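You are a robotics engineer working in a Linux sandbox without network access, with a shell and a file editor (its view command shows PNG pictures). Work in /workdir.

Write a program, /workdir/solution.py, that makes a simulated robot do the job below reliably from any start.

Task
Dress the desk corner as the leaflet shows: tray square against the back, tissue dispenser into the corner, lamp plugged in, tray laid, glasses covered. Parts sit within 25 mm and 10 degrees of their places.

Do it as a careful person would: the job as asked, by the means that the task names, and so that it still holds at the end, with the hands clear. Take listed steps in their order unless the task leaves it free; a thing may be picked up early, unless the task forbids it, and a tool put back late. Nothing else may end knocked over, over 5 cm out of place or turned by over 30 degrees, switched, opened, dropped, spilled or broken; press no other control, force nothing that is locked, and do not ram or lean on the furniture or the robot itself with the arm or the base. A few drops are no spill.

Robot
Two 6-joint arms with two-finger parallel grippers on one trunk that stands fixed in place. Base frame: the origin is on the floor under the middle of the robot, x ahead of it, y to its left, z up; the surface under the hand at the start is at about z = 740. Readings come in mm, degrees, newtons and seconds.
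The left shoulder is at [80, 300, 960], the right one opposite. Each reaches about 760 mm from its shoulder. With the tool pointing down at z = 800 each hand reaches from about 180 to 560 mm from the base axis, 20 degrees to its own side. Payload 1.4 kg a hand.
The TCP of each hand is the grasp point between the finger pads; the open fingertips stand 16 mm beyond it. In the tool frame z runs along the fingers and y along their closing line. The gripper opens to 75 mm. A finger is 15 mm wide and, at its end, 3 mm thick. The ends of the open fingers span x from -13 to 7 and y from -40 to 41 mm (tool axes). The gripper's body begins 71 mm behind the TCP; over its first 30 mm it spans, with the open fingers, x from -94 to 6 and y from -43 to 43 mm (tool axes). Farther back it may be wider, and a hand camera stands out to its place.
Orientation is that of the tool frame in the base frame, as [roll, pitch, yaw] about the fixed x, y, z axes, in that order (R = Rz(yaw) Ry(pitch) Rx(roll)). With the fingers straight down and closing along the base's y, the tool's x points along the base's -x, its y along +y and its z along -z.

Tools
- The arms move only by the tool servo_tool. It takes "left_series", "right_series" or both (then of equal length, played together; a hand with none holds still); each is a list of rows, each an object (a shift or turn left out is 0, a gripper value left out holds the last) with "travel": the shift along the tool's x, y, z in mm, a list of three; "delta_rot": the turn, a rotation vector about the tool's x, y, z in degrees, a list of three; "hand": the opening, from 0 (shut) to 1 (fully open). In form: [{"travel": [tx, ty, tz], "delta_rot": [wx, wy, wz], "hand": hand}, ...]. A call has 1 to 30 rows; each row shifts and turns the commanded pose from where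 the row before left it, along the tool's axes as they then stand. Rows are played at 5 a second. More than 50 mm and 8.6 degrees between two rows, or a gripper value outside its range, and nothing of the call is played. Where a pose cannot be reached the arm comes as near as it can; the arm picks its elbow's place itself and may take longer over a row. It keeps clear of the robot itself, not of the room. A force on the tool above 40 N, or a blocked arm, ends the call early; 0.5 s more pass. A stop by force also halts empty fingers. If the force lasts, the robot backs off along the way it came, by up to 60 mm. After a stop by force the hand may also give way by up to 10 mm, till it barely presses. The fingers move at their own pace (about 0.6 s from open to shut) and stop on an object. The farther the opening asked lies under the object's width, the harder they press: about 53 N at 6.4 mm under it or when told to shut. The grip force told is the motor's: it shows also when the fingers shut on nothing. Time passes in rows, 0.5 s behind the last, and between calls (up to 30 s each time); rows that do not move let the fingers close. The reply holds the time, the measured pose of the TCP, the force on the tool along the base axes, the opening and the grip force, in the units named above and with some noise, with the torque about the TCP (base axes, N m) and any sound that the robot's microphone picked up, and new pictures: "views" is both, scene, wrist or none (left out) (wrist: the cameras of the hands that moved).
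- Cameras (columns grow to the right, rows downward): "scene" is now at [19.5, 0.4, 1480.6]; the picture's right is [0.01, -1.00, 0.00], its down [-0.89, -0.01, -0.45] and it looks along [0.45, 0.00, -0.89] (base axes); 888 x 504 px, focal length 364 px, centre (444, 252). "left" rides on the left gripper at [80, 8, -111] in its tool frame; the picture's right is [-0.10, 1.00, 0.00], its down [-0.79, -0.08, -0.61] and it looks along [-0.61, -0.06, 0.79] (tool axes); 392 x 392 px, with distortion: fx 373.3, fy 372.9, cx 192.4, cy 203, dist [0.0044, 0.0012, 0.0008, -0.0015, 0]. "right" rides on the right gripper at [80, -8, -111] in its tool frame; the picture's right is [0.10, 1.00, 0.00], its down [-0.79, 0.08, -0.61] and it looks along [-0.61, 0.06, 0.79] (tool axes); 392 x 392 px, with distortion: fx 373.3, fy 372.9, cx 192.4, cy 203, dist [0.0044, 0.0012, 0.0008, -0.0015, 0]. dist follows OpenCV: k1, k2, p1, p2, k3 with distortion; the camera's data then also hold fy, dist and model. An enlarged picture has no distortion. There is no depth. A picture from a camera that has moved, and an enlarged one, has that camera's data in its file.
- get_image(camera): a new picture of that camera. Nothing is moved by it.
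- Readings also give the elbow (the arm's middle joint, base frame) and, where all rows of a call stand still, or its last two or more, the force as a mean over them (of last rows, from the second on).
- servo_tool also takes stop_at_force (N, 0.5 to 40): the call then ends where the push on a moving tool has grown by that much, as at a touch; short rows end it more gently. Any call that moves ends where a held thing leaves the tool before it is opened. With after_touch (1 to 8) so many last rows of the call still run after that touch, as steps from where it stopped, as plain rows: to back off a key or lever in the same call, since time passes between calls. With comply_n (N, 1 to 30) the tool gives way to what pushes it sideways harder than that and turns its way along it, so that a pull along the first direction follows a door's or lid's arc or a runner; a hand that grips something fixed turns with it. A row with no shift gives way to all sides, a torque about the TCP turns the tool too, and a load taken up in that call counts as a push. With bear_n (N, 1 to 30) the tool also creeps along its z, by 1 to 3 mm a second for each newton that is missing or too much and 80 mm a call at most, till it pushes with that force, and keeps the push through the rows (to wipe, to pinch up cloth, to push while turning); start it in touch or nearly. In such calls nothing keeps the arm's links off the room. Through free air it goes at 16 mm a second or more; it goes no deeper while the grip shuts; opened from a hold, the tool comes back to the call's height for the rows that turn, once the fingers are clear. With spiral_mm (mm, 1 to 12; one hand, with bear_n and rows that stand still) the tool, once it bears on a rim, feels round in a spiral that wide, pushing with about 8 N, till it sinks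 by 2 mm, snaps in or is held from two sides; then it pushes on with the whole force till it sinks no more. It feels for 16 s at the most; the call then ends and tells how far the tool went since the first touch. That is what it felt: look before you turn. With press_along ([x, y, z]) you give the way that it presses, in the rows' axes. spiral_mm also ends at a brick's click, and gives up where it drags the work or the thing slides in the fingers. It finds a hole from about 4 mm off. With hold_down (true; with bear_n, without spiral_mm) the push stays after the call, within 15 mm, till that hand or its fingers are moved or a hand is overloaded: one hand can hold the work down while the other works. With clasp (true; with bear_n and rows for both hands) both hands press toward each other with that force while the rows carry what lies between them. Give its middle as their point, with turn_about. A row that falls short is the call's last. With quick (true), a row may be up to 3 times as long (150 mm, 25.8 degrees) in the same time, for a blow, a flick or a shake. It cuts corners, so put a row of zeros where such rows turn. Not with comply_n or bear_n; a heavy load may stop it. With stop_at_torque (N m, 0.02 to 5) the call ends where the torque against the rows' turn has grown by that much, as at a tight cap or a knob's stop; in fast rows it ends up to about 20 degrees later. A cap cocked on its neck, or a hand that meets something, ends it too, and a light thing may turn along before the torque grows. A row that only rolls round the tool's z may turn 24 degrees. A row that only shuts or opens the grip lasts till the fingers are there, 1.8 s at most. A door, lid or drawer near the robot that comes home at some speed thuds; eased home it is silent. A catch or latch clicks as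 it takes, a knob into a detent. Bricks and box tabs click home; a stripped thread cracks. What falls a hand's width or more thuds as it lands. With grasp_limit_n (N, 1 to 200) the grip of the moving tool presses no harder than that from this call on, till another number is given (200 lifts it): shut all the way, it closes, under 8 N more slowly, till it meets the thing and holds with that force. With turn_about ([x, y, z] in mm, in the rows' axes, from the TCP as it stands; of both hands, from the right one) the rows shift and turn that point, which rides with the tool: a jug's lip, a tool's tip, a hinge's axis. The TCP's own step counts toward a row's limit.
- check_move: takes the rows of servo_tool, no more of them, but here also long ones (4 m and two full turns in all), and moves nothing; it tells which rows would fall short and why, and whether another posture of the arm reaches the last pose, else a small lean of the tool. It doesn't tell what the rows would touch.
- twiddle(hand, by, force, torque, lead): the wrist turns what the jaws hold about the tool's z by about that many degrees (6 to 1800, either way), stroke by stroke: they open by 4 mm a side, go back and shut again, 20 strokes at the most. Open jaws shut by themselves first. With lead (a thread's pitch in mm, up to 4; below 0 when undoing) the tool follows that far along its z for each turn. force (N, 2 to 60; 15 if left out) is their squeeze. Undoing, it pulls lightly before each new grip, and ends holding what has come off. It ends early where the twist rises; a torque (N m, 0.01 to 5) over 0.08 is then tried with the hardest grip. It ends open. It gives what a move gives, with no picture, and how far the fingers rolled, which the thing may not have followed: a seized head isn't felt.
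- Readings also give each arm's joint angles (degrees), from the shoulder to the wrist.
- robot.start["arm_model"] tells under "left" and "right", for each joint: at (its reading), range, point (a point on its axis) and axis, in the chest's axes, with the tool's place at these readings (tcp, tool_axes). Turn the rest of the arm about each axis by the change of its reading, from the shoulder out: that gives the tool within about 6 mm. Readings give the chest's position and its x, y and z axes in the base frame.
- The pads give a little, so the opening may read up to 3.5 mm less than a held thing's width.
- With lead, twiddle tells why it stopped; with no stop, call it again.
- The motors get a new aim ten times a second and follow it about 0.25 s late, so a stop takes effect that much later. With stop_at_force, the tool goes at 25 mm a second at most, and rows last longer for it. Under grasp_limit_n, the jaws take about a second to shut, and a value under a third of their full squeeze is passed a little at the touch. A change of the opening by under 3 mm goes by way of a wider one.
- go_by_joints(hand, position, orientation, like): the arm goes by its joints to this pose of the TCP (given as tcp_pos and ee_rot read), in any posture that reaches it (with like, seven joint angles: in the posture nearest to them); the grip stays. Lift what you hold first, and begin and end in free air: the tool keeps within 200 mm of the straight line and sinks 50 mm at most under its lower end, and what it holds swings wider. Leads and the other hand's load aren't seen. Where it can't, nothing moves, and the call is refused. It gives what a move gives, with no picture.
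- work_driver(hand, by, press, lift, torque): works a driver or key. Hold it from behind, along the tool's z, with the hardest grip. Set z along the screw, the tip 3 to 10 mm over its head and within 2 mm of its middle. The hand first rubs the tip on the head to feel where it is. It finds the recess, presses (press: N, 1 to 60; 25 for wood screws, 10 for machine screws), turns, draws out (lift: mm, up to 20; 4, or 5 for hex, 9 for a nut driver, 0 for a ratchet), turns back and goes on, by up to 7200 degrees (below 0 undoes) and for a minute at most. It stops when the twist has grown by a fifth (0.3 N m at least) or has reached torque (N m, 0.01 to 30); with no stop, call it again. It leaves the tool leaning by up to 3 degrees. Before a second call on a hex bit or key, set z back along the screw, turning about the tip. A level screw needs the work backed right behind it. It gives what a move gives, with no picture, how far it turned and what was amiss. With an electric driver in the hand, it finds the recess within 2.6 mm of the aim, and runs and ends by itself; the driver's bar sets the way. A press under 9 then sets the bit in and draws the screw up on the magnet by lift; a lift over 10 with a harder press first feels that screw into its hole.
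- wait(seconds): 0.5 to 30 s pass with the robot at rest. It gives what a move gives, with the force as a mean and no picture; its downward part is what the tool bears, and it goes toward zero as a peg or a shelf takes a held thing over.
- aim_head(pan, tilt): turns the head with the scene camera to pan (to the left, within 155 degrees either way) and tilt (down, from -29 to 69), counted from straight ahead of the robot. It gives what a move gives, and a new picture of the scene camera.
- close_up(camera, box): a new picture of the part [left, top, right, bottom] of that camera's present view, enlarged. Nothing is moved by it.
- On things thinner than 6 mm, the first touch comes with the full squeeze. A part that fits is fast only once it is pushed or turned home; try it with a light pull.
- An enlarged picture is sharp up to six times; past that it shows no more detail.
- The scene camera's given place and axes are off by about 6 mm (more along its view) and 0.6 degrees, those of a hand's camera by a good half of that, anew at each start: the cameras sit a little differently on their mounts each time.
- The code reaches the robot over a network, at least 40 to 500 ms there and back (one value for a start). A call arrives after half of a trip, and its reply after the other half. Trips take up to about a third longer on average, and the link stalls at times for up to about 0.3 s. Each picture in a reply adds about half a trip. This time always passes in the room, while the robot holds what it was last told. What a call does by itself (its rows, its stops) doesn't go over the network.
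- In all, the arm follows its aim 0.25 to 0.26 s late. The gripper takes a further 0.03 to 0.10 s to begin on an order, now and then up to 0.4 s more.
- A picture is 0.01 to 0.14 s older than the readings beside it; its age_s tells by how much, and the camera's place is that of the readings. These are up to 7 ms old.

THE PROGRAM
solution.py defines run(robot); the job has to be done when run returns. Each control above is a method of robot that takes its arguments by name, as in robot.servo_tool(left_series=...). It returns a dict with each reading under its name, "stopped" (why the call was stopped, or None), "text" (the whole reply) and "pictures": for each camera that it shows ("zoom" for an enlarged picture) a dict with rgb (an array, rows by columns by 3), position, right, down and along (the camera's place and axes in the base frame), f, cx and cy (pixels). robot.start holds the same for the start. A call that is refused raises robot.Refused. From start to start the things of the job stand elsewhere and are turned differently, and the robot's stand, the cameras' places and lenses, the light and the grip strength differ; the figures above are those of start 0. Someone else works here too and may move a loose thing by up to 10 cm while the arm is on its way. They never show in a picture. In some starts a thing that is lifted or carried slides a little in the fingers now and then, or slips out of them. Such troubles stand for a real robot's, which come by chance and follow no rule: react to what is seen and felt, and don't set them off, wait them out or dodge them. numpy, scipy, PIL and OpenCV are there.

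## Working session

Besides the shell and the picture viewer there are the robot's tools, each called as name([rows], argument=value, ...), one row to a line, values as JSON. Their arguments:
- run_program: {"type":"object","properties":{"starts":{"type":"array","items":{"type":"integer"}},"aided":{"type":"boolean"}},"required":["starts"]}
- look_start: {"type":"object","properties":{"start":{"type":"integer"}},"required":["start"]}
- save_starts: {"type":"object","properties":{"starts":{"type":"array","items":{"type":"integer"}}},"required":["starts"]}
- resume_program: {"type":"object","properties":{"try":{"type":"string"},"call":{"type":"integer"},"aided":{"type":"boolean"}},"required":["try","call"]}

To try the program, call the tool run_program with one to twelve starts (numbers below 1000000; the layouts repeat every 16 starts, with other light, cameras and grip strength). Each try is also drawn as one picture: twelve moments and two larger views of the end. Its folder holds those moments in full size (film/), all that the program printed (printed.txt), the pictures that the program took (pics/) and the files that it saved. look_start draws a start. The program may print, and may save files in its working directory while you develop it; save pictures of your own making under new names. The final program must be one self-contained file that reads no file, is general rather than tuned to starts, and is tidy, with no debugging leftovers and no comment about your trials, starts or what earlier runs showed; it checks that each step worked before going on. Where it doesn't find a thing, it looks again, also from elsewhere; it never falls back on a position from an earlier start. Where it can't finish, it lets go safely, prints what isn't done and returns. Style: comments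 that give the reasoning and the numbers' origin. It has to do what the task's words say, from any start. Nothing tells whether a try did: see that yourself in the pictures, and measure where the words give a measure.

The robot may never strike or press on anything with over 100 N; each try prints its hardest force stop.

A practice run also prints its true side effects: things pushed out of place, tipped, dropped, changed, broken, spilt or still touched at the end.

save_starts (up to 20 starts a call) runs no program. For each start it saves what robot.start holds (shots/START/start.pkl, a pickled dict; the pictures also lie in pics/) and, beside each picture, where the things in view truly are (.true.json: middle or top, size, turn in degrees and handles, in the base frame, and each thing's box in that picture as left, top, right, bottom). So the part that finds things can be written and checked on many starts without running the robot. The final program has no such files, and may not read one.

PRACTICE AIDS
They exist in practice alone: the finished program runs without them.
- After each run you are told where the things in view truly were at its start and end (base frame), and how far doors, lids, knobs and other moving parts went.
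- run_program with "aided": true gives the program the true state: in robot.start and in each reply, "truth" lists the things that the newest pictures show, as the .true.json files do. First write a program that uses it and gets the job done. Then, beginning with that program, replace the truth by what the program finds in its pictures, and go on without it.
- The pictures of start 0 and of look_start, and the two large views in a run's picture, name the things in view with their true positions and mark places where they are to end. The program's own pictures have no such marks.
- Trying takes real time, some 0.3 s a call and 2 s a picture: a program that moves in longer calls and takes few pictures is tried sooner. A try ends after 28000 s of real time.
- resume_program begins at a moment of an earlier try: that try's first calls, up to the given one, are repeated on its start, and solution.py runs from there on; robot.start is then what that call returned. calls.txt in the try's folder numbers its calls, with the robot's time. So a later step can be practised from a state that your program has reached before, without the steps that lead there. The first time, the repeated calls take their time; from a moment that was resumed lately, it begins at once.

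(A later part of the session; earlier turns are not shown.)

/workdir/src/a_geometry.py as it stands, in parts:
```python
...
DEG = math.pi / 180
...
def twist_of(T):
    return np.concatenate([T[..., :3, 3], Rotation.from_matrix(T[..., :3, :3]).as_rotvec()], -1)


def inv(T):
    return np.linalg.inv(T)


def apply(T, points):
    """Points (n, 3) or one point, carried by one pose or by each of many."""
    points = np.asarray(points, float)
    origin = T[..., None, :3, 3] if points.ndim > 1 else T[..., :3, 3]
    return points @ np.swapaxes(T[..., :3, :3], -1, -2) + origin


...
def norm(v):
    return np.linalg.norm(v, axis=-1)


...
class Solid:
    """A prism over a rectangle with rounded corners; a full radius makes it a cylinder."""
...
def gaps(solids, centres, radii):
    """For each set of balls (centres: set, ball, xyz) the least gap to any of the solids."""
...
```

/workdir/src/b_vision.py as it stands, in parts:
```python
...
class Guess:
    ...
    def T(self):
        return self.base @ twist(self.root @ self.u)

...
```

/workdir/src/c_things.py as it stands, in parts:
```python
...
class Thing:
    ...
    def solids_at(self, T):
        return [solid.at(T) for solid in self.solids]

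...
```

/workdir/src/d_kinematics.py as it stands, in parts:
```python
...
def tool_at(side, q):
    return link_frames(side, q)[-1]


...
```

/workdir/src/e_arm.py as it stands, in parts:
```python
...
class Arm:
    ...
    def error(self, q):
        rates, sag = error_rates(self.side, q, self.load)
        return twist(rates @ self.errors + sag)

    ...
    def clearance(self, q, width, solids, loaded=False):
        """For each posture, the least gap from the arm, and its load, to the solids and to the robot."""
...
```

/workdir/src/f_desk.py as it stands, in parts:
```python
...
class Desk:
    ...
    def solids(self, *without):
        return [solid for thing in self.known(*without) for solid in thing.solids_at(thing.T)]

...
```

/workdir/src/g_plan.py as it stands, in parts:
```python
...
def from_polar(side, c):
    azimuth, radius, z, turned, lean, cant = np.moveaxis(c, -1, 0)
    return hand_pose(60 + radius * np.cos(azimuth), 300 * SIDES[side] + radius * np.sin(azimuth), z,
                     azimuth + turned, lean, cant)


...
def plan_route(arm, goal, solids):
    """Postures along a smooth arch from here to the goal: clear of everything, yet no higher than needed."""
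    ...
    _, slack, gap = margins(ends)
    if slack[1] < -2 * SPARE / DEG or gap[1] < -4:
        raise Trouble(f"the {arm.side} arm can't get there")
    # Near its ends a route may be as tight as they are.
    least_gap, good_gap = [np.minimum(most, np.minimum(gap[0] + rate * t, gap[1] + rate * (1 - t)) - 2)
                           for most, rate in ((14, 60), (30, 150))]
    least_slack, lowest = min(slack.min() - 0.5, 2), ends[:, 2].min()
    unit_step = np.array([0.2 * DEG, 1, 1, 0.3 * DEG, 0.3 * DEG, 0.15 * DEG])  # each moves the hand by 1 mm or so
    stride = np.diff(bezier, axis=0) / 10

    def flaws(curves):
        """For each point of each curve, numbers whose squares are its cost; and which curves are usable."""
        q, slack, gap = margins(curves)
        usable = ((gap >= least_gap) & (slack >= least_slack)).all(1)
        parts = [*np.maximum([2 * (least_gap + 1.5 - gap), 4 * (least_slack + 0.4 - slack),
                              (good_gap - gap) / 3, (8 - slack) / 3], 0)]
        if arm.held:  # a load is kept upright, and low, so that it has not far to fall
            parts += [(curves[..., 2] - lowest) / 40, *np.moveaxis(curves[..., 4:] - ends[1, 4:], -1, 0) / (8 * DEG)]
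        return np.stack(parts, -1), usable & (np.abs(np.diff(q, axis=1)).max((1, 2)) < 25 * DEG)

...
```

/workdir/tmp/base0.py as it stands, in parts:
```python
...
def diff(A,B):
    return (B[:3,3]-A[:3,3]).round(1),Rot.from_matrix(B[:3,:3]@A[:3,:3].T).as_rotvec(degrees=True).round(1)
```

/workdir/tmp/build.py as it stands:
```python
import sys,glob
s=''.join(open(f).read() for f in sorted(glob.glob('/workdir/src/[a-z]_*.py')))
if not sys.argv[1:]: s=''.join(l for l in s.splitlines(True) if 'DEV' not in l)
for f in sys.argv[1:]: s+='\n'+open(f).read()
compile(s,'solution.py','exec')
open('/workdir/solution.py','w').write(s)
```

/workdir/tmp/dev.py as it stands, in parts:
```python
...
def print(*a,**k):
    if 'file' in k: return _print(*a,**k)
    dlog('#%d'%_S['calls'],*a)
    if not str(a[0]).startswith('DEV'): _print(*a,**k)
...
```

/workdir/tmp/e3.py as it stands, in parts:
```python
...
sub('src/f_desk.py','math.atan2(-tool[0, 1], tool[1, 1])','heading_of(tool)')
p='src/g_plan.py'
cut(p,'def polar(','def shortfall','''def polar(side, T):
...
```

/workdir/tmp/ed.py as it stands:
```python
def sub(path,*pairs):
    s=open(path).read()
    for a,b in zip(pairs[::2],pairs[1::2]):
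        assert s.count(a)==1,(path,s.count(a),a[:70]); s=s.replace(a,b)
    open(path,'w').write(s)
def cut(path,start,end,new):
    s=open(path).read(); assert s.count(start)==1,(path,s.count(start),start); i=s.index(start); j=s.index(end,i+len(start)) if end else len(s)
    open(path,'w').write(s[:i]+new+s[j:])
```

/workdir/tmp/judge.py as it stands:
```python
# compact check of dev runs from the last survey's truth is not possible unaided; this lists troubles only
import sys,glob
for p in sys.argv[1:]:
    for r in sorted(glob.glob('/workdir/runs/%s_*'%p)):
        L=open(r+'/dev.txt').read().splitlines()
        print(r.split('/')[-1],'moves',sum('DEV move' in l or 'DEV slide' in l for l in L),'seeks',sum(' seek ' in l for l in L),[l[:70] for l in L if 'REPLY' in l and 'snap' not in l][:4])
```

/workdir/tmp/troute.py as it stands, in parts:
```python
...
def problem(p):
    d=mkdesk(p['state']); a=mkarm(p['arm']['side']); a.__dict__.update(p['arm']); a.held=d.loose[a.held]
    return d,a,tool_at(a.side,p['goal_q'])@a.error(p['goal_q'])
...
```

View /workdir/tmp/a.png

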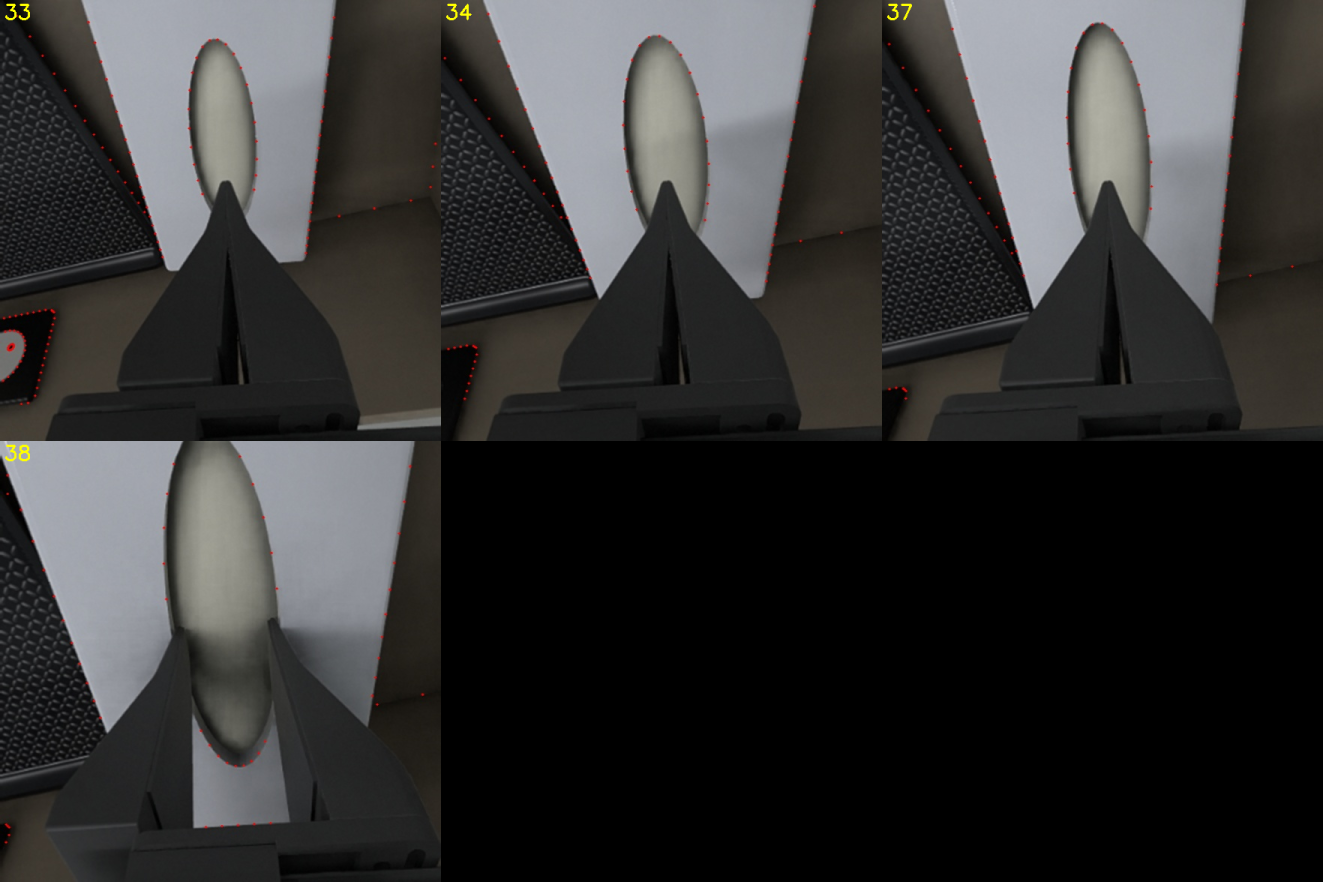

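```bash
cd /workdir && cat > tmp/tover.py <<'E'
from troute import *
P=pickle.load(open('/workdir/tmp/routes.pkl','rb'))[int(sys.argv[1])::2]; H=defaultdict(list)
for p in P:
    d,a,goal=problem(p)
    if a.held.name not in('bottle','tumbler','lamp'): continue
    q=plan_route(a,goal,d.solids(a.held)); T=tool_at(a.side,q)@a.error(q); L=T@a.hold
    st=twist_of(inv(T[:-1])@T[1:]); w=np.maximum(norm(st[:,:3]),7*norm(st[:,3:])/DEG)
    sh=apply(L,a.held.skin); sh[...,2]=750
    o=gaps(d.solids(a.held,d.tray),sh,0)[1:]<0; r=gaps(d.tray.solids_at(d.tray.T),sh,0)[1:]<0
    gap=a.clearance(q,a.width,d.solids(a.held),True)
    H[a.held.name].append((w.sum(),w[o].sum(),w[r&~o].sum(),L[:,2,3].max()-740,gap[8:-8].min()))
for k,v in H.items(): v=np.array(v); print(k,len(v),'way, over things, over rim, h, gap',v.mean(0).round(),v[:,3].max().round(),v[:,4].min().round())
E
cd tmp; (python3 tover.py 1 > o1.txt 2>&1 &); python3 tover.py 0; sleep 15; cat o1.txt; sed -n '/^class Solid/,/^def cylinder/p' ../src/a_geometry.py
```

```text
lamp 20 way, over things, over rim, h, gap [541. 142.  55.  97.  28.] 193.0 22.0
bottle 27 way, over things, over rim, h, gap [382.  26.  79.  54.  29.] 128.0 26.0
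tumbler 25 way, over things, over rim, h, gap [533.  93.  97.  52.  30.] 60.0 28.0
lamp 17 way, over things, over rim, h, gap [453. 106.  38.  76.  31.] 193.0 25.0
bottle 27 way, over things, over rim, h, gap [433.  31.  65.  60.  29.] 199.0 25.0
tumbler 25 way, over things, over rim, h, gap [498.  73.  92.  52.  29.] 55.0 28.0
class Solid:
    """A prism over a rectangle with rounded corners; a full radius makes it a cylinder."""

    def __init__(self, hx, hy, z0, z1, radius=0.0, T=np.eye(4)):
        self.shape, self.T, self.back = (hx, hy, z0, z1, radius), T, inv(T)
        corners = apply(T, grid((-hx, hx), (-hy, hy), (z0, z1)))
        self.low, self.high = corners.min(0), corners.max(0)
        a = np.arange(12) * 30 * DEG if radius > 5 else np.arange(4) * 90 * DEG
        c, s = np.cos(a), np.sin(a)
        sides = np.abs(c) * (hx - radius) + np.abs(s) * (hy - radius) + radius
        self.hull = Hull(np.vstack([np.c_[c, s, 0 * a], UP, -UP]), np.r_[sides, z1, -z0]).at(T)

    def at(self, T):
        return Solid(*self.shape, T @ self.T)

    def distance(self, points):
        """Distance of points from the surface; negative inside."""
        def beyond(a, b):
            return np.hypot(np.maximum(a, 0), np.maximum(b, 0)) + np.minimum(np.maximum(a, b), 0)

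        hx, hy, z0, z1, radius = self.shape
        x, y, z = np.moveaxis(apply(self.back, points), -1, 0)
        aside = beyond(np.abs(x) - hx + radius, np.abs(y) - hy + radius) - radius
        return beyond(aside, np.maximum(z0 - z, z - z1))

    def skin(self):
        """Points round its sides, close enough that no board or rim fits between them."""
        hx, hy, z0, z1, radius = self.shape
        rim = rounded(hx, hy, radius, 0, ANY, 18)[:, :3]
        return apply(self.T, np.vstack([rim + z * UP for z in np.linspace(z0, z1, int((z1 - z0) / 50) + 2)]))


def box(x0, x1, y0, y1, z0, z1, radius=0.0):
    return Solid((x1 - x0) / 2, (y1 - y0) / 2, z0, z1, radius, shift((x0 + x1) / 2, (y0 + y1) / 2))


def cylinder(radius, z0, z1):
```

```bash
cd /workdir && cat > tmp/p.py <<'E'
from ed import *
sub('src/g_plan.py','''        if arm.held:  # a load is kept upright, and low, so that it has not far to fall
            parts += [(curves[..., 2] - lowest) / 40, *np.moveaxis(curves[..., 4:] - ends[1, 4:], -1, 0) / (8 * DEG)]
''','''        if arm.held:  # a load is kept upright, low and over bare ground, where a fall would do least harm
            feet = (from_polar(arm.side, curves) @ arm.hold)[..., :3, 3].reshape(-1, 1, 3)
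            parts += [*np.moveaxis(curves[..., 4:] - ends[1, 4:], -1, 0) / (8 * DEG), (curves[..., 2] - lowest) / 40,
                      np.minimum(gaps(columns, feet, 30), 0).reshape(gap.shape) / 16]
''','''    stride = np.diff(bezier, axis=0) / 10
''','''    stride = np.diff(bezier, axis=0) / 10
    columns = [Solid(*solid.shape[:2], -300, 300, solid.shape[4], solid.T) for solid in solids if solid.T[2, 2] > 0.9]
''')
E
PYTHONPATH=tmp python3 tmp/p.py; cd tmp; (python3 tover.py 1 > o1.txt 2>&1 &); python3 tover.py 0; sleep 15; cat o1.txt
```

```text
lamp 20 way, over things, over rim, h, gap [577. 125.  55.  96.  28.] 191.0 17.0
bottle 27 way, over things, over rim, h, gap [405.  23.  71.  52.  29.] 93.0 26.0
tumbler 25 way, over things, over rim, h, gap [548.  76. 102.  51.  29.] 56.0 24.0
lamp 17 way, over things, over rim, h, gap [480.  96.  39.  76.  30.] 194.0 23.0
bottle 27 way, over things, over rim, h, gap [455.  26.  64.  60.  29.] 198.0 22.0
tumbler 25 way, over things, over rim, h, gap [527.  68.  90.  51.  29.] 55.0 28.0
```

```bash
cd /workdir && cat > tmp/p.py <<'E'
from ed import *
sub('src/g_plan.py','''        if arm.held:  # a load is kept upright, low and over bare ground, where a fall would do least harm
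            feet = (from_polar(arm.side, curves) @ arm.hold)[..., :3, 3].reshape(-1, 1, 3)
            parts += [*np.moveaxis(curves[..., 4:] - ends[1, 4:], -1, 0) / (8 * DEG), (curves[..., 2] - lowest) / 40,
                      np.minimum(gaps(columns, feet, 30), 0).reshape(gap.shape) / 16]
''','''        if arm.held:  # a load is kept upright, and low, so that it has not far to fall
            parts += [(curves[..., 2] - lowest) / 40, *np.moveaxis(curves[..., 4:] - ends[1, 4:], -1, 0) / (8 * DEG)]
''','''    columns = [Solid(*solid.shape[:2], -300, 300, solid.shape[4], solid.T) for solid in solids if solid.T[2, 2] > 0.9]
''','')
E
PYTHONPATH=tmp python3 tmp/p.py; cp solution.py tmp/s_prev.py; python3 tmp/build.py tmp/dev.py; diff solution.py tmp/s_prev.py && echo same; cp -r src tmp/src_bak_056; df -h /workdir | tail -1
```

```text
same
/dev/vda        252G   22G   60G  27% /
```

run_program(starts=[91,92,93,94,95,96,97,98,99,100,101,102], aided=true)

```text
start 91: the program ran to its end; ended at 976 s after 462 calls; force stops 0; side effects: none; picture: runs/057_start91/film.png
truly, at the start (base frame, mm): guest tray middle [327.0, -9.0, 749.0], turned -97.0 degrees; tissue dispenser middle [384.0, 288.0, 769.0], turned 151.0 degrees; mini water bottle middle [451.0, -437.0, 808.0], turned 155.0 degrees; small tumbler middle [349.0, -280.0, 781.0], turned 135.0 degrees; glass cover middle [222.0, -265.0, 748.0], turned 8.0 degrees; mini water bottle middle [581.0, -150.0, 808.0], turned 110.0 degrees; small tumbler middle [355.0, -446.0, 781.0], turned -109.0 degrees; glass cover middle [259.0, -374.0, 748.0], turned 153.0 degrees; television handset middle [463.0, 493.0, 749.0], turned 76.0 degrees; plug-in lamp middle [219.0, 463.0,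 771.0], turned -116.0 degrees
truly, at the end (base frame, mm): guest tray middle [376.0, -19.0, 749.0], turned -90.0 degrees; tissue dispenser middle [394.0, 326.0, 769.0], turned 180.0 degrees; mini water bottle middle [447.0, 97.0, 812.0], turned -160.0 degrees; small tumbler middle [330.0, 95.0, 785.0], turned -150.0 degrees; glass cover middle [330.0, -116.0, 820.0], turned 23.0 degrees; mini water bottle middle [448.0, -116.0, 812.0], turned 140.0 degrees; small tumbler middle [330.0, -116.0, 785.0], turned -17.0 degrees; glass cover middle [329.0, 95.0, 820.0], turned -41.0 degrees; television handset middle [357.0, -9.0, 753.0], turned -90.0 degrees; plug-in lamp middle [487.0, -11.0, 825.0], turned -89.0 degrees
The desk corner is dressed.
calls 462 cpu 73

start 92: the program ran to its end; ended at 784 s after 405 calls; force stops 0; side effects: none; picture: runs/057_start92/film.png
truly, at the start (base frame, mm): guest tray middle [413.0, -7.0, 749.0], turned -96.0 degrees; tissue dispenser middle [394.0, 272.0, 769.0], turned -10.0 degrees; mini water bottle middle [489.0, -287.0, 808.0], turned 166.0 degrees; small tumbler middle [474.0, -362.0, 781.0], turned 5.0 degrees; glass cover middle [367.0, -246.0, 748.0], turned 9.0 degrees; mini water bottle middle [442.0, -434.0, 808.0], turned -83.0 degrees; small tumbler middle [280.0, -456.0, 781.0], turned 41.0 degrees; glass cover middle [369.0, -339.0, 748.0], turned -75.0 degrees; television handset middle [509.0, 489.0, 749.0], turned -46.0 degrees; plug-in lamp middle [270.0, 421.0, 771.0], turned -58.0 degrees
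truly, at the end (base frame, mm): guest tray middle [426.0, -10.0, 749.0], turned -90.0 degrees; tissue dispenser middle [446.0, 326.0, 769.0], turned 0.0 degrees; mini water bottle middle [496.0, 96.0, 812.0], turned 151.0 degrees; small tumbler middle [382.0, 97.0, 785.0], turned 95.0 degrees; glass cover middle [377.0, -114.0, 820.0], turned 9.0 degrees; mini water bottle middle [499.0, -114.0, 812.0], turned -114.0 degrees; small tumbler middle [378.0, -114.0, 785.0], turned 146.0 degrees; glass cover middle [381.0, 97.0, 820.0], turned 0.0 degrees; television handset middle [410.0, -9.0, 753.0], turned -90.0 degrees; plug-in lamp middle [538.0, -10.0, 825.0], turned -90.0 degrees
The desk corner is dressed.
calls 405 cpu 68

start 93: the program ran to its end; ended at 856 s after 413 calls; force stops 0; side effects: none; picture: runs/057_start93/film.png
truly, at the start (base frame, mm): guest tray middle [327.0, 69.0, 749.0], turned -95.0 degrees; tissue dispenser middle [368.0, 365.0, 769.0], turned -12.0 degrees; mini water bottle middle [426.0, -165.0, 808.0], turned -67.0 degrees; small tumbler middle [291.0, -353.0, 781.0], turned 57.0 degrees; glass cover middle [253.0, -173.0, 748.0], turned 26.0 degrees; mini water bottle middle [393.0, -256.0, 808.0], turned 119.0 degrees; small tumbler middle [486.0, -249.0, 781.0], turned -92.0 degrees; glass cover middle [225.0, -264.0, 748.0], turned -90.0 degrees; television handset middle [577.0, 601.0, 749.0], turned -169.0 degrees; plug-in lamp middle [355.0, 612.0, 771.0], turned -89.0 degrees; leaflet middle [692.0, -260.0, 873.0], turned -82.0 degrees
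truly, at the end (base frame, mm): guest tray middle [376.0, 82.0, 749.0], turned -90.0 degrees; tissue dispenser middle [396.0, 426.0, 769.0], turned 0.0 degrees; mini water bottle middle [449.0, 194.0, 812.0], turned -37.0 degrees; small tumbler middle [330.0, -13.0, 785.0], turned 147.0 degrees; glass cover middle [333.0, 197.0, 820.0], turned 70.0 degrees; mini water bottle middle [448.0, -14.0, 812.0], turned 104.0 degrees; small tumbler middle [331.0, 198.0, 785.0], turned -47.0 degrees; glass cover middle [329.0, -13.0, 820.0], turned -30.0 degrees; television handset middle [360.0, 91.0, 753.0], turned -90.0 degrees; plug-in lamp middle [488.0, 90.0, 825.0], turned -91.0 degrees
The desk corner is dressed.
calls 413 cpu 68

start 94: the program ran to its end; ended at 843 s after 432 calls; force stops 0; side effects: none; picture: runs/057_start94/film.png
truly, at the start (base frame, mm): guest tray middle [347.0, -18.0, 749.0], turned -97.0 degrees; tissue dispenser middle [381.0, 260.0, 769.0], turned 6.0 degrees; mini water bottle middle [495.0, -464.0, 808.0], turned -78.0 degrees; small tumbler middle [430.0, -274.0, 781.0], turned 136.0 degrees; glass cover middle [238.0, -294.0, 748.0], turned -61.0 degrees; mini water bottle middle [398.0, -464.0, 808.0], turned -66.0 degrees; small tumbler middle [275.0, -543.0, 781.0], turned -47.0 degrees; glass cover middle [338.0, -352.0, 748.0], turned -75.0 degrees; television handset middle [462.0, 454.0, 749.0], turned -160.0 degrees; plug-in lamp middle [202.0, 417.0, 771.0], turned -106.0 degrees; leaflet middle [669.0, -390.0, 873.0], turned -88.0 degrees
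truly, at the end (base frame, mm): guest tray middle [376.0, -63.0, 749.0], turned -90.0 degrees; tissue dispenser middle [396.0, 276.0, 769.0], turned 0.0 degrees; mini water bottle middle [446.0, -165.0, 812.0], turned -63.0 degrees; small tumbler middle [328.0, -166.0, 785.0], turned 166.0 degrees; glass cover middle [327.0, -166.0, 820.0], turned 43.0 degrees; mini water bottle middle [446.0, 45.0, 812.0], turned -37.0 degrees; small tumbler middle [330.0, 46.0, 785.0], turned 74.0 degrees; glass cover middle [331.0, 47.0, 820.0], turned -45.0 degrees; television handset middle [358.0, -58.0, 753.0], turned -90.0 degrees; plug-in lamp middle [487.0, -61.0, 825.0], turned -89.0 degrees
the tissue dispenser is not where it was
The desk corner is dressed.
calls 432 cpu 68

start 95: the program ran to its end; ended at 793 s after 404 calls; force stops 0; side effects: none; picture: runs/057_start95/film.png
truly, at the start (base frame, mm): guest tray middle [441.0, 1.0, 749.0], turned 91.0 degrees; tissue dispenser middle [428.0, 279.0, 769.0], turned -176.0 degrees; mini water bottle middle [541.0, -279.0, 808.0], turned -20.0 degrees; small tumbler middle [404.0, -518.0, 781.0], turned -113.0 degrees; glass cover middle [351.0, -252.0, 748.0], turned -92.0 degrees; mini water bottle middle [449.0, -408.0, 808.0], turned -8.0 degrees; small tumbler middle [443.0, -266.0, 781.0], turned -171.0 degrees; glass cover middle [322.0, -333.0, 748.0], turned 4.0 degrees; television handset middle [512.0, 483.0, 749.0], turned -109.0 degrees; plug-in lamp middle [330.0, 453.0, 771.0], turned -91.0 degrees
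truly, at the end (base frame, mm): guest tray middle [476.0, -10.0, 749.0], turned 90.0 degrees; tissue dispenser middle [496.0, 326.0, 769.0], turned -180.0 degrees; mini water bottle middle [547.0, -113.0, 812.0], turned -35.0 degrees; small tumbler middle [432.0, 96.0, 785.0], turned -38.0 degrees; glass cover middle [429.0, -113.0, 820.0], turned -92.0 degrees; mini water bottle middle [545.0, 96.0, 812.0], turned 52.0 degrees; small tumbler middle [430.0, -114.0, 785.0], turned -156.0 degrees; glass cover middle [431.0, 97.0, 820.0], turned -131.0 degrees; television handset middle [457.0, -9.0, 753.0], turned -90.0 degrees; plug-in lamp middle [587.0, -10.0, 825.0], turned -90.0 degrees
the tissue dispenser is not where it was
The desk corner is dressed.
calls 404 cpu 65

start 96: the program ran to its end; ended at 880 s after 421 calls; force stops 0; side effects: none; picture: runs/057_start96/film.png
truly, at the start (base frame, mm): guest tray middle [341.0, -30.0, 749.0], turned -98.0 degrees; tissue dispenser middle [357.0, 266.0, 769.0], turned -20.0 degrees; mini water bottle middle [403.0, -491.0, 808.0], turned 53.0 degrees; small tumbler middle [394.0, -308.0, 781.0], turned 101.0 degrees; glass cover middle [225.0, -278.0, 748.0], turned 73.0 degrees; mini water bottle middle [516.0, -370.0, 808.0], turned 84.0 degrees; small tumbler middle [257.0, -481.0, 781.0], turned -46.0 degrees; glass cover middle [234.0, -375.0, 748.0], turned 99.0 degrees; television handset middle [337.0, 576.0, 749.0], turned 86.0 degrees; plug-in lamp middle [289.0, 449.0, 771.0], turned -121.0 degrees
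truly, at the end (base frame, mm): guest tray middle [376.0, -5.0, 749.0], turned -90.0 degrees; tissue dispenser middle [396.0, 326.0, 769.0], turned 0.0 degrees; mini water bottle middle [448.0, 97.0, 812.0], turned 113.0 degrees; small tumbler middle [329.0, 94.0, 785.0], turned 176.0 degrees; glass cover middle [329.0, -115.0, 820.0], turned 147.0 degrees; mini water bottle middle [447.0, -113.0, 812.0], turned 84.0 degrees; small tumbler middle [330.0, -115.0, 785.0], turned 74.0 degrees; glass cover middle [328.0, 93.0, 820.0], turned -65.0 degrees; television handset middle [361.0, -9.0, 753.0], turned -91.0 degrees; plug-in lamp middle [487.0, -10.0, 825.0], turned -90.0 degrees
The desk corner is dressed.
calls 421 cpu 69

start 97: the program ran to its end; ended at 1042 s after 421 calls; force stops 0; side effects: none; picture: runs/057_start97/film.png
truly, at the start (base frame, mm): guest tray middle [329.0, 82.0, 749.0], turned 77.0 degrees; tissue dispenser middle [328.0, 354.0, 769.0], turned 174.0 degrees; mini water bottle middle [546.0, -167.0, 808.0], turned -162.0 degrees; small tumbler middle [484.0, -360.0, 781.0], turned -23.0 degrees; glass cover middle [264.0, -205.0, 748.0], turned 120.0 degrees; mini water bottle middle [456.0, -213.0, 808.0], turned 37.0 degrees; small tumbler middle [358.0, -207.0, 781.0], turned -69.0 degrees; glass cover middle [347.0, -339.0, 748.0], turned 10.0 degrees; plug-in lamp middle [321.0, 588.0, 771.0], turned -122.0 degrees
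truly, at the end (base frame, mm): guest tray middle [376.0, 96.0, 749.0], turned 90.0 degrees; tissue dispenser middle [396.0, 425.0, 769.0], turned 180.0 degrees; mini water bottle middle [449.0, -12.0, 812.0], turned 138.0 degrees; small tumbler middle [330.0, -14.0, 785.0], turned 52.0 degrees; glass cover middle [330.0, 196.0, 820.0], turned 16.0 degrees; mini water bottle middle [448.0, 195.0, 812.0], turned 83.0 degrees; small tumbler middle [330.0, 196.0, 785.0], turned -23.0 degrees; glass cover middle [329.0, -14.0, 820.0], turned 85.0 degrees; television handset middle [360.0, 90.0, 753.0], turned -90.0 degrees; plug-in lamp middle [488.0, 90.0, 825.0], turned -91.0 degrees
The desk corner is dressed.
calls 421 cpu 71

start 98: the program ran to its end; ended at 806 s after 404 calls; force stops 0; side effects: none; picture: runs/057_start98/film.png
truly, at the start (base frame, mm): guest tray middle [475.0, -84.0, 749.0], turned -90.0 degrees; tissue dispenser middle [414.0, 235.0, 769.0], turned -4.0 degrees; mini water bottle middle [505.0, -332.0, 808.0], turned -167.0 degrees; small tumbler middle [605.0, -335.0, 781.0], turned 15.0 degrees; glass cover middle [341.0, -356.0, 748.0], turned -116.0 degrees; mini water bottle middle [527.0, -410.0, 808.0], turned 176.0 degrees; small tumbler middle [416.0, -456.0, 781.0], turned 76.0 degrees; glass cover middle [321.0, -480.0, 748.0], turned -172.0 degrees; television handset middle [421.0, 514.0, 749.0], turned -59.0 degrees; plug-in lamp middle [421.0, 354.0, 771.0], turned -92.0 degrees
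truly, at the end (base frame, mm): guest tray middle [476.0, -63.0, 749.0], turned -90.0 degrees; tissue dispenser middle [496.0, 276.0, 769.0], turned 0.0 degrees; mini water bottle middle [547.0, 46.0, 812.0], turned -106.0 degrees; small tumbler middle [429.0, -165.0, 785.0], turned -30.0 degrees; glass cover middle [428.0, 43.0, 820.0], turned -41.0 degrees; mini water bottle middle [549.0, -164.0, 812.0], turned -170.0 degrees; small tumbler middle [428.0, 44.0, 785.0], turned 121.0 degrees; glass cover middle [429.0, -164.0, 820.0], turned -126.0 degrees; television handset middle [459.0, -59.0, 753.0], turned -90.0 degrees; plug-in lamp middle [588.0, -60.0, 825.0], turned -90.0 degrees
The desk corner is dressed.
calls 404 cpu 64

start 99: the program ran to its end; ended at 742 s after 390 calls; force stops 0; side effects: none; picture: runs/057_start99/film.png
truly, at the start (base frame, mm): guest tray middle [391.0, -9.0, 749.0], turned -95.0 degrees; tissue dispenser middle [359.0, 296.0, 769.0], turned -31.0 degrees; mini water bottle middle [421.0, -245.0, 808.0], turned -174.0 degrees; small tumbler middle [377.0, -492.0, 781.0], turned 132.0 degrees; glass cover middle [281.0, -263.0, 748.0], turned 105.0 degrees; mini water bottle middle [504.0, -350.0, 808.0], turned -107.0 degrees; small tumbler middle [384.0, -408.0, 781.0], turned -176.0 degrees; glass cover middle [291.0, -394.0, 748.0], turned -94.0 degrees; television handset middle [419.0, 492.0, 749.0], turned -49.0 degrees; plug-in lamp middle [279.0, 452.0, 771.0], turned -105.0 degrees
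truly, at the end (base frame, mm): guest tray middle [426.0, -8.0, 749.0], turned -90.0 degrees; tissue dispenser middle [446.0, 325.0, 769.0], turned 0.0 degrees; mini water bottle middle [498.0, -115.0, 812.0], turned -174.0 degrees; small tumbler middle [381.0, 96.0, 785.0], turned -108.0 degrees; glass cover middle [378.0, -115.0, 820.0], turned 104.0 degrees; mini water bottle middle [498.0, 97.0, 812.0], turned -62.0 degrees; small tumbler middle [380.0, -115.0, 785.0], turned -146.0 degrees; glass cover middle [381.0, 96.0, 820.0], turned -124.0 degrees; television handset middle [412.0, -9.0, 753.0], turned -90.0 degrees; plug-in lamp middle [537.0, -10.0, 825.0], turned -90.0 degrees
The desk corner is dressed.
calls 390 cpu 63

start 100: the program ran to its end; ended at 1063 s after 442 calls; force stops 0; side effects: none; picture: runs/057_start100/film.png
truly, at the start (base frame, mm): guest tray middle [369.0, 161.0, 749.0], turned -88.0 degrees; tissue dispenser middle [274.0, 507.0, 769.0], turned 172.0 degrees; mini water bottle middle [308.0, -186.0, 808.0], turned 62.0 degrees; small tumbler middle [509.0, -61.0, 781.0], turned -14.0 degrees; glass cover middle [241.0, -72.0, 748.0], turned -87.0 degrees; mini water bottle middle [503.0, -201.0, 808.0], turned -132.0 degrees; small tumbler middle [409.0, -125.0, 781.0], turned -47.0 degrees; glass cover middle [209.0, -188.0, 748.0], turned -4.0 degrees; leaflet middle [691.0, -192.0, 873.0], turned -93.0 degrees
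truly, at the end (base frame, mm): guest tray middle [373.0, 184.0, 749.0], turned -91.0 degrees; tissue dispenser middle [396.0, 525.0, 769.0], turned 180.0 degrees; mini water bottle middle [448.0, 295.0, 812.0], turned 118.0 degrees; small tumbler middle [331.0, 87.0, 785.0], turned -25.0 degrees; glass cover middle [328.0, 296.0, 820.0], turned 14.0 degrees; mini water bottle middle [447.0, 87.0, 812.0], turned -117.0 degrees; small tumbler middle [330.0, 295.0, 785.0], turned 0.0 degrees; glass cover middle [330.0, 87.0, 820.0], turned 131.0 degrees; television handset middle [360.0, 191.0, 753.0], turned -90.0 degrees; plug-in lamp middle [488.0, 190.0, 825.0], turned -89.0 degrees
The desk corner is dressed.
calls 442 cpu 80

start 101: the program ran to its end; ended at 1261 s after 534 calls; force stops 0; side effects: none; picture: runs/057_start101/film.png
truly, at the start (base frame, mm): guest tray middle [388.0, -51.0, 749.0], turned -3.0 degrees; tissue dispenser middle [415.0, 240.0, 769.0], turned 168.0 degrees; mini water bottle middle [425.0, -257.0, 808.0], turned 17.0 degrees; small tumbler middle [353.0, -365.0, 781.0], turned -23.0 degrees; glass cover middle [305.0, -270.0, 748.0], turned -161.0 degrees; mini water bottle middle [535.0, -365.0, 808.0], turned -100.0 degrees; small tumbler middle [537.0, -462.0, 781.0], turned 3.0 degrees; glass cover middle [262.0, -389.0, 748.0], turned 87.0 degrees; television handset middle [490.0, 545.0, 749.0], turned -117.0 degrees; plug-in lamp middle [352.0, 396.0, 771.0], turned -67.0 degrees
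truly, at the end (base frame, mm): guest tray middle [426.0, -8.0, 749.0], turned -90.0 degrees; tissue dispenser middle [446.0, 326.0, 769.0], turned 180.0 degrees; mini water bottle middle [497.0, -116.0, 812.0], turned 17.0 degrees; small tumbler middle [379.0, 95.0, 785.0], turned 41.0 degrees; glass cover middle [377.0, -116.0, 820.0], turned -145.0 degrees; mini water bottle middle [498.0, 97.0, 812.0], turned -55.0 degrees; small tumbler middle [379.0, -115.0, 785.0], turned 33.0 degrees; glass cover middle [378.0, 95.0, 820.0], turned 61.0 degrees; television handset middle [409.0, -10.0, 753.0], turned -90.0 degrees; plug-in lamp middle [538.0, -10.0, 825.0], turned -90.0 degrees
the tray is not where it was
the left arm stopped: stopped in row 7 (left hand): the held thing left the tool; the commanded pose is now the measured one
The desk corner is dressed.
calls 534 cpu 85

start 102: the program ran to its end; ended at 995 s after 459 calls; force stops 0; side effects: none; picture: runs/057_start102/film.png
truly, at the start (base frame, mm): guest tray middle [491.0, -58.0, 749.0], turned -104.0 degrees; tissue dispenser middle [500.0, 226.0, 769.0], turned -11.0 degrees; mini water bottle middle [532.0, -463.0, 808.0], turned 178.0 degrees; small tumbler middle [525.0, -297.0, 781.0], turned -76.0 degrees; glass cover middle [395.0, -378.0, 748.0], turned -109.0 degrees; mini water bottle middle [623.0, -414.0, 808.0], turned 161.0 degrees; small tumbler middle [514.0, -386.0, 781.0], turned -178.0 degrees; glass cover middle [512.0, -546.0, 748.0], turned 72.0 degrees; television handset middle [521.0, 469.0, 749.0], turned 127.0 degrees; plug-in lamp middle [383.0, 421.0, 771.0], turned -100.0 degrees
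truly, at the end (base frame, mm): guest tray middle [526.0, -60.0, 749.0], turned -90.0 degrees; tissue dispenser middle [546.0, 275.0, 769.0], turned 0.0 degrees; mini water bottle middle [597.0, 46.0, 812.0], turned -106.0 degrees; small tumbler middle [480.0, 46.0, 785.0], turned -76.0 degrees; glass cover middle [480.0, 46.0, 820.0], turned 146.0 degrees; mini water bottle middle [599.0, -164.0, 812.0], turned -169.0 degrees; small tumbler middle [478.0, -165.0, 785.0], turned -148.0 degrees; glass cover middle [477.0, -165.0, 820.0], turned 117.0 degrees; television handset middle [506.0, -62.0, 753.0], turned -90.0 degrees; plug-in lamp middle [638.0, -60.0, 825.0], turned -91.0 degrees
The desk corner is dressed.
calls 459 cpu 72
```

```bash
cd /workdir && python3 tmp/judge.py 057 | cut -c1-120; sed -n '25,$p' src/a_geometry.py
```

```text
057_start100 moves 11 seeks 14 []
057_start101 moves 14 seeks 4 ['#363 REPLY servo_tool stopped in row 7 (left hand): the held thing lef']
057_start102 moves 12 seeks 1 []
057_start91 moves 12 seeks 1 []
057_start92 moves 11 seeks 1 []
057_start93 moves 11 seeks 2 []
057_start94 moves 12 seeks 2 []
057_start95 moves 11 seeks 2 []
057_start96 moves 11 seeks 1 []
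057_start97 moves 11 seeks 6 []
057_start98 moves 11 seeks 1 []
057_start99 moves 10 seeks 1 []
FAR = 40.0  # gaps wider than this count alike


class Trouble(Exception):
    """A step did not go as planned; the desk has to be looked at anew."""


def turn(axis, angle):
    """Turn about axis 0, 1 or 2; an array of angles gives an array of poses."""
    c, s = np.cos(angle), np.sin(angle)
    i, j = (axis + 1) % 3, (axis + 2) % 3
    T = np.tile(np.eye(4), np.shape(angle) + (1, 1))
    T[..., i, i], T[..., i, j], T[..., j, i], T[..., j, j] = c, -s, s, c
    return T


def shift(x=0.0, y=0.0, z=0.0):
    p = np.stack(np.broadcast_arrays(x, y, z), -1)
    T = np.tile(np.eye(4), p.shape[:-1] + (1, 1))
    T[..., :3, 3] = p
    return T


def standing(x, y, z, yaw):
    return shift(x, y, z) @ turn(2, yaw)


def twist(v):
    """Pose from three shifts and a rotation vector."""
    v = np.array(v, float)
    T = shift(v[..., 0], v[..., 1], v[..., 2])
    T[..., :3, :3] = Rotation.from_rotvec(v[..., 3:].reshape(-1, 3)).as_matrix().reshape(v.shape[:-1] + (3, 3))
    return T


def twist_of(T):
    return np.concatenate([T[..., :3, 3], Rotation.from_matrix(T[..., :3, :3]).as_rotvec()], -1)


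def inv(T):
    return np.linalg.inv(T)


def apply(T, points):
    """Points (n, 3) or one point, carried by one pose or by each of many."""
    points = np.asarray(points, float)
    origin = T[..., None, :3, 3] if points.ndim > 1 else T[..., :3, 3]
    return points @ np.swapaxes(T[..., :3, :3], -1, -2) + origin


def between(A, B, count):
    """Poses along the straight way from A to B."""
    return A @ twist(np.linspace(0, 1, count)[:, None] * twist_of(inv(A) @ B))


def yaw_of(T):
    return np.arctan2(T[..., 1, 0], T[..., 0, 0])


def tilt_of(T):
    return math.acos(np.clip(T[2, 2], -1, 1))


def wrap(angle, period=2 * math.pi):
    return (angle + period / 2) % period - period / 2


def norm(v):
    return np.linalg.norm(v, axis=-1)


def unit(v):
    return v / np.maximum(norm(v), 1e-9)[..., None]


def grid(*axes):
    """All combinations of the values, one a row."""
    return np.stack(np.meshgrid(*axes, indexing="ij"), -1).reshape(-1, len(axes)).astype(float)


def hand_pose(x, y, z, heading, lean, cant=0.0):
    """Fingers down, then leaned so that they point along the heading, and canted to its left."""
    return standing(x, y, z, heading) @ turn(0, cant) @ turn(1, math.pi - lean)


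def heading_of(T):
    return math.atan2(-T[0, 1], T[1, 1])


class Hull:
    """A convex body that blocks the sight, as the half spaces  normal . p <= offset."""

    def __init__(self, normals, offsets):
        self.normals, self.offsets = normals, offsets

    @staticmethod
    def around(points):
        planes = np.unique(ConvexHull(points).equations.round(5), axis=0)
        return Hull(planes[:, :3], -planes[:, 3])

    def at(self, T):
        normals = self.normals @ T[:3, :3].T
        return Hull(normals, self.offsets + normals @ T[:3, 3])

    def hides(self, eye, points, grow=0.0):
        """Whether the sight lines from the eye to the points pass through the body."""
        room = (self.offsets + grow - self.normals @ eye)[:, None]
        rate = self.normals @ (points - eye).T
        t = room / np.where(np.abs(rate) < 1e-9, 1e-9, rate)
        return np.where(rate < 0, t, 0).max(0) < np.where(rate >= 0, t, 1).min(0, initial=1)


def in_sight(eye, points, hulls, grow=0.0):
    seen = np.ones(len(points), bool)
    for hull in hulls:
        seen[seen] = ~hull.hides(eye, points[seen], grow)
    return seen


class Solid:
    """A prism over a rectangle with rounded corners; a full radius makes it a cylinder."""

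    def __init__(self, hx, hy, z0, z1, radius=0.0, T=np.eye(4)):
        self.shape, self.T, self.back = (hx, hy, z0, z1, radius), T, inv(T)
        corners = apply(T, grid((-hx, hx), (-hy, hy), (z0, z1)))
        self.low, self.high = corners.min(0), corners.max(0)
        a = np.arange(12) * 30 * DEG if radius > 5 else np.arange(4) * 90 * DEG
        c, s = np.cos(a), np.sin(a)
        sides = np.abs(c) * (hx - radius) + np.abs(s) * (hy - radius) + radius
        self.hull = Hull(np.vstack([np.c_[c, s, 0 * a], UP, -UP]), np.r_[sides, z1, -z0]).at(T)

    def at(self, T):
        return Solid(*self.shape, T @ self.T)

    def distance(self, points):
        """Distance of points from the surface; negative inside."""
        def beyond(a, b):
            return np.hypot(np.maximum(a, 0), np.maximum(b, 0)) + np.minimum(np.maximum(a, b), 0)

        hx, hy, z0, z1, radius = self.shape
        x, y, z = np.moveaxis(apply(self.back, points), -1, 0)
        aside = beyond(np.abs(x) - hx + radius, np.abs(y) - hy + radius) - radius
        return beyond(aside, np.maximum(z0 - z, z - z1))

    def skin(self):
        """Points round its sides, close enough that no board or rim fits between them."""
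        hx, hy, z0, z1, radius = self.shape
        rim = rounded(hx, hy, radius, 0, ANY, 18)[:, :3]
        return apply(self.T, np.vstack([rim + z * UP for z in np.linspace(z0, z1, int((z1 - z0) / 50) + 2)]))


def box(x0, x1, y0, y1, z0, z1, radius=0.0):
    return Solid((x1 - x0) / 2, (y1 - y0) / 2, z0, z1, radius, shift((x0 + x1) / 2, (y0 + y1) / 2))


def cylinder(radius, z0, z1):
    return Solid(radius, radius, z0, z1, radius)


def gaps(solids, centres, radii):
    """For each set of balls (centres: set, ball, xyz) the least gap to any of the solids."""
    flat = centres.reshape(-1, 3)
    reach = FAR + np.max(radii)
    best = np.full(len(flat), reach)
    low, high = flat.min(0, initial=np.inf) - reach, flat.max(0, initial=-np.inf) + reach
    for solid in solids:
        if (solid.low < high).all() and (solid.high > low).all():
            near = np.flatnonzero(((flat > solid.low - reach) & (flat < solid.high + reach)).all(1))
            best[near] = np.minimum(best[near], solid.distance(flat[near]))
    return np.minimum((best.reshape(centres.shape[:2]) - radii).min(1), FAR)
```

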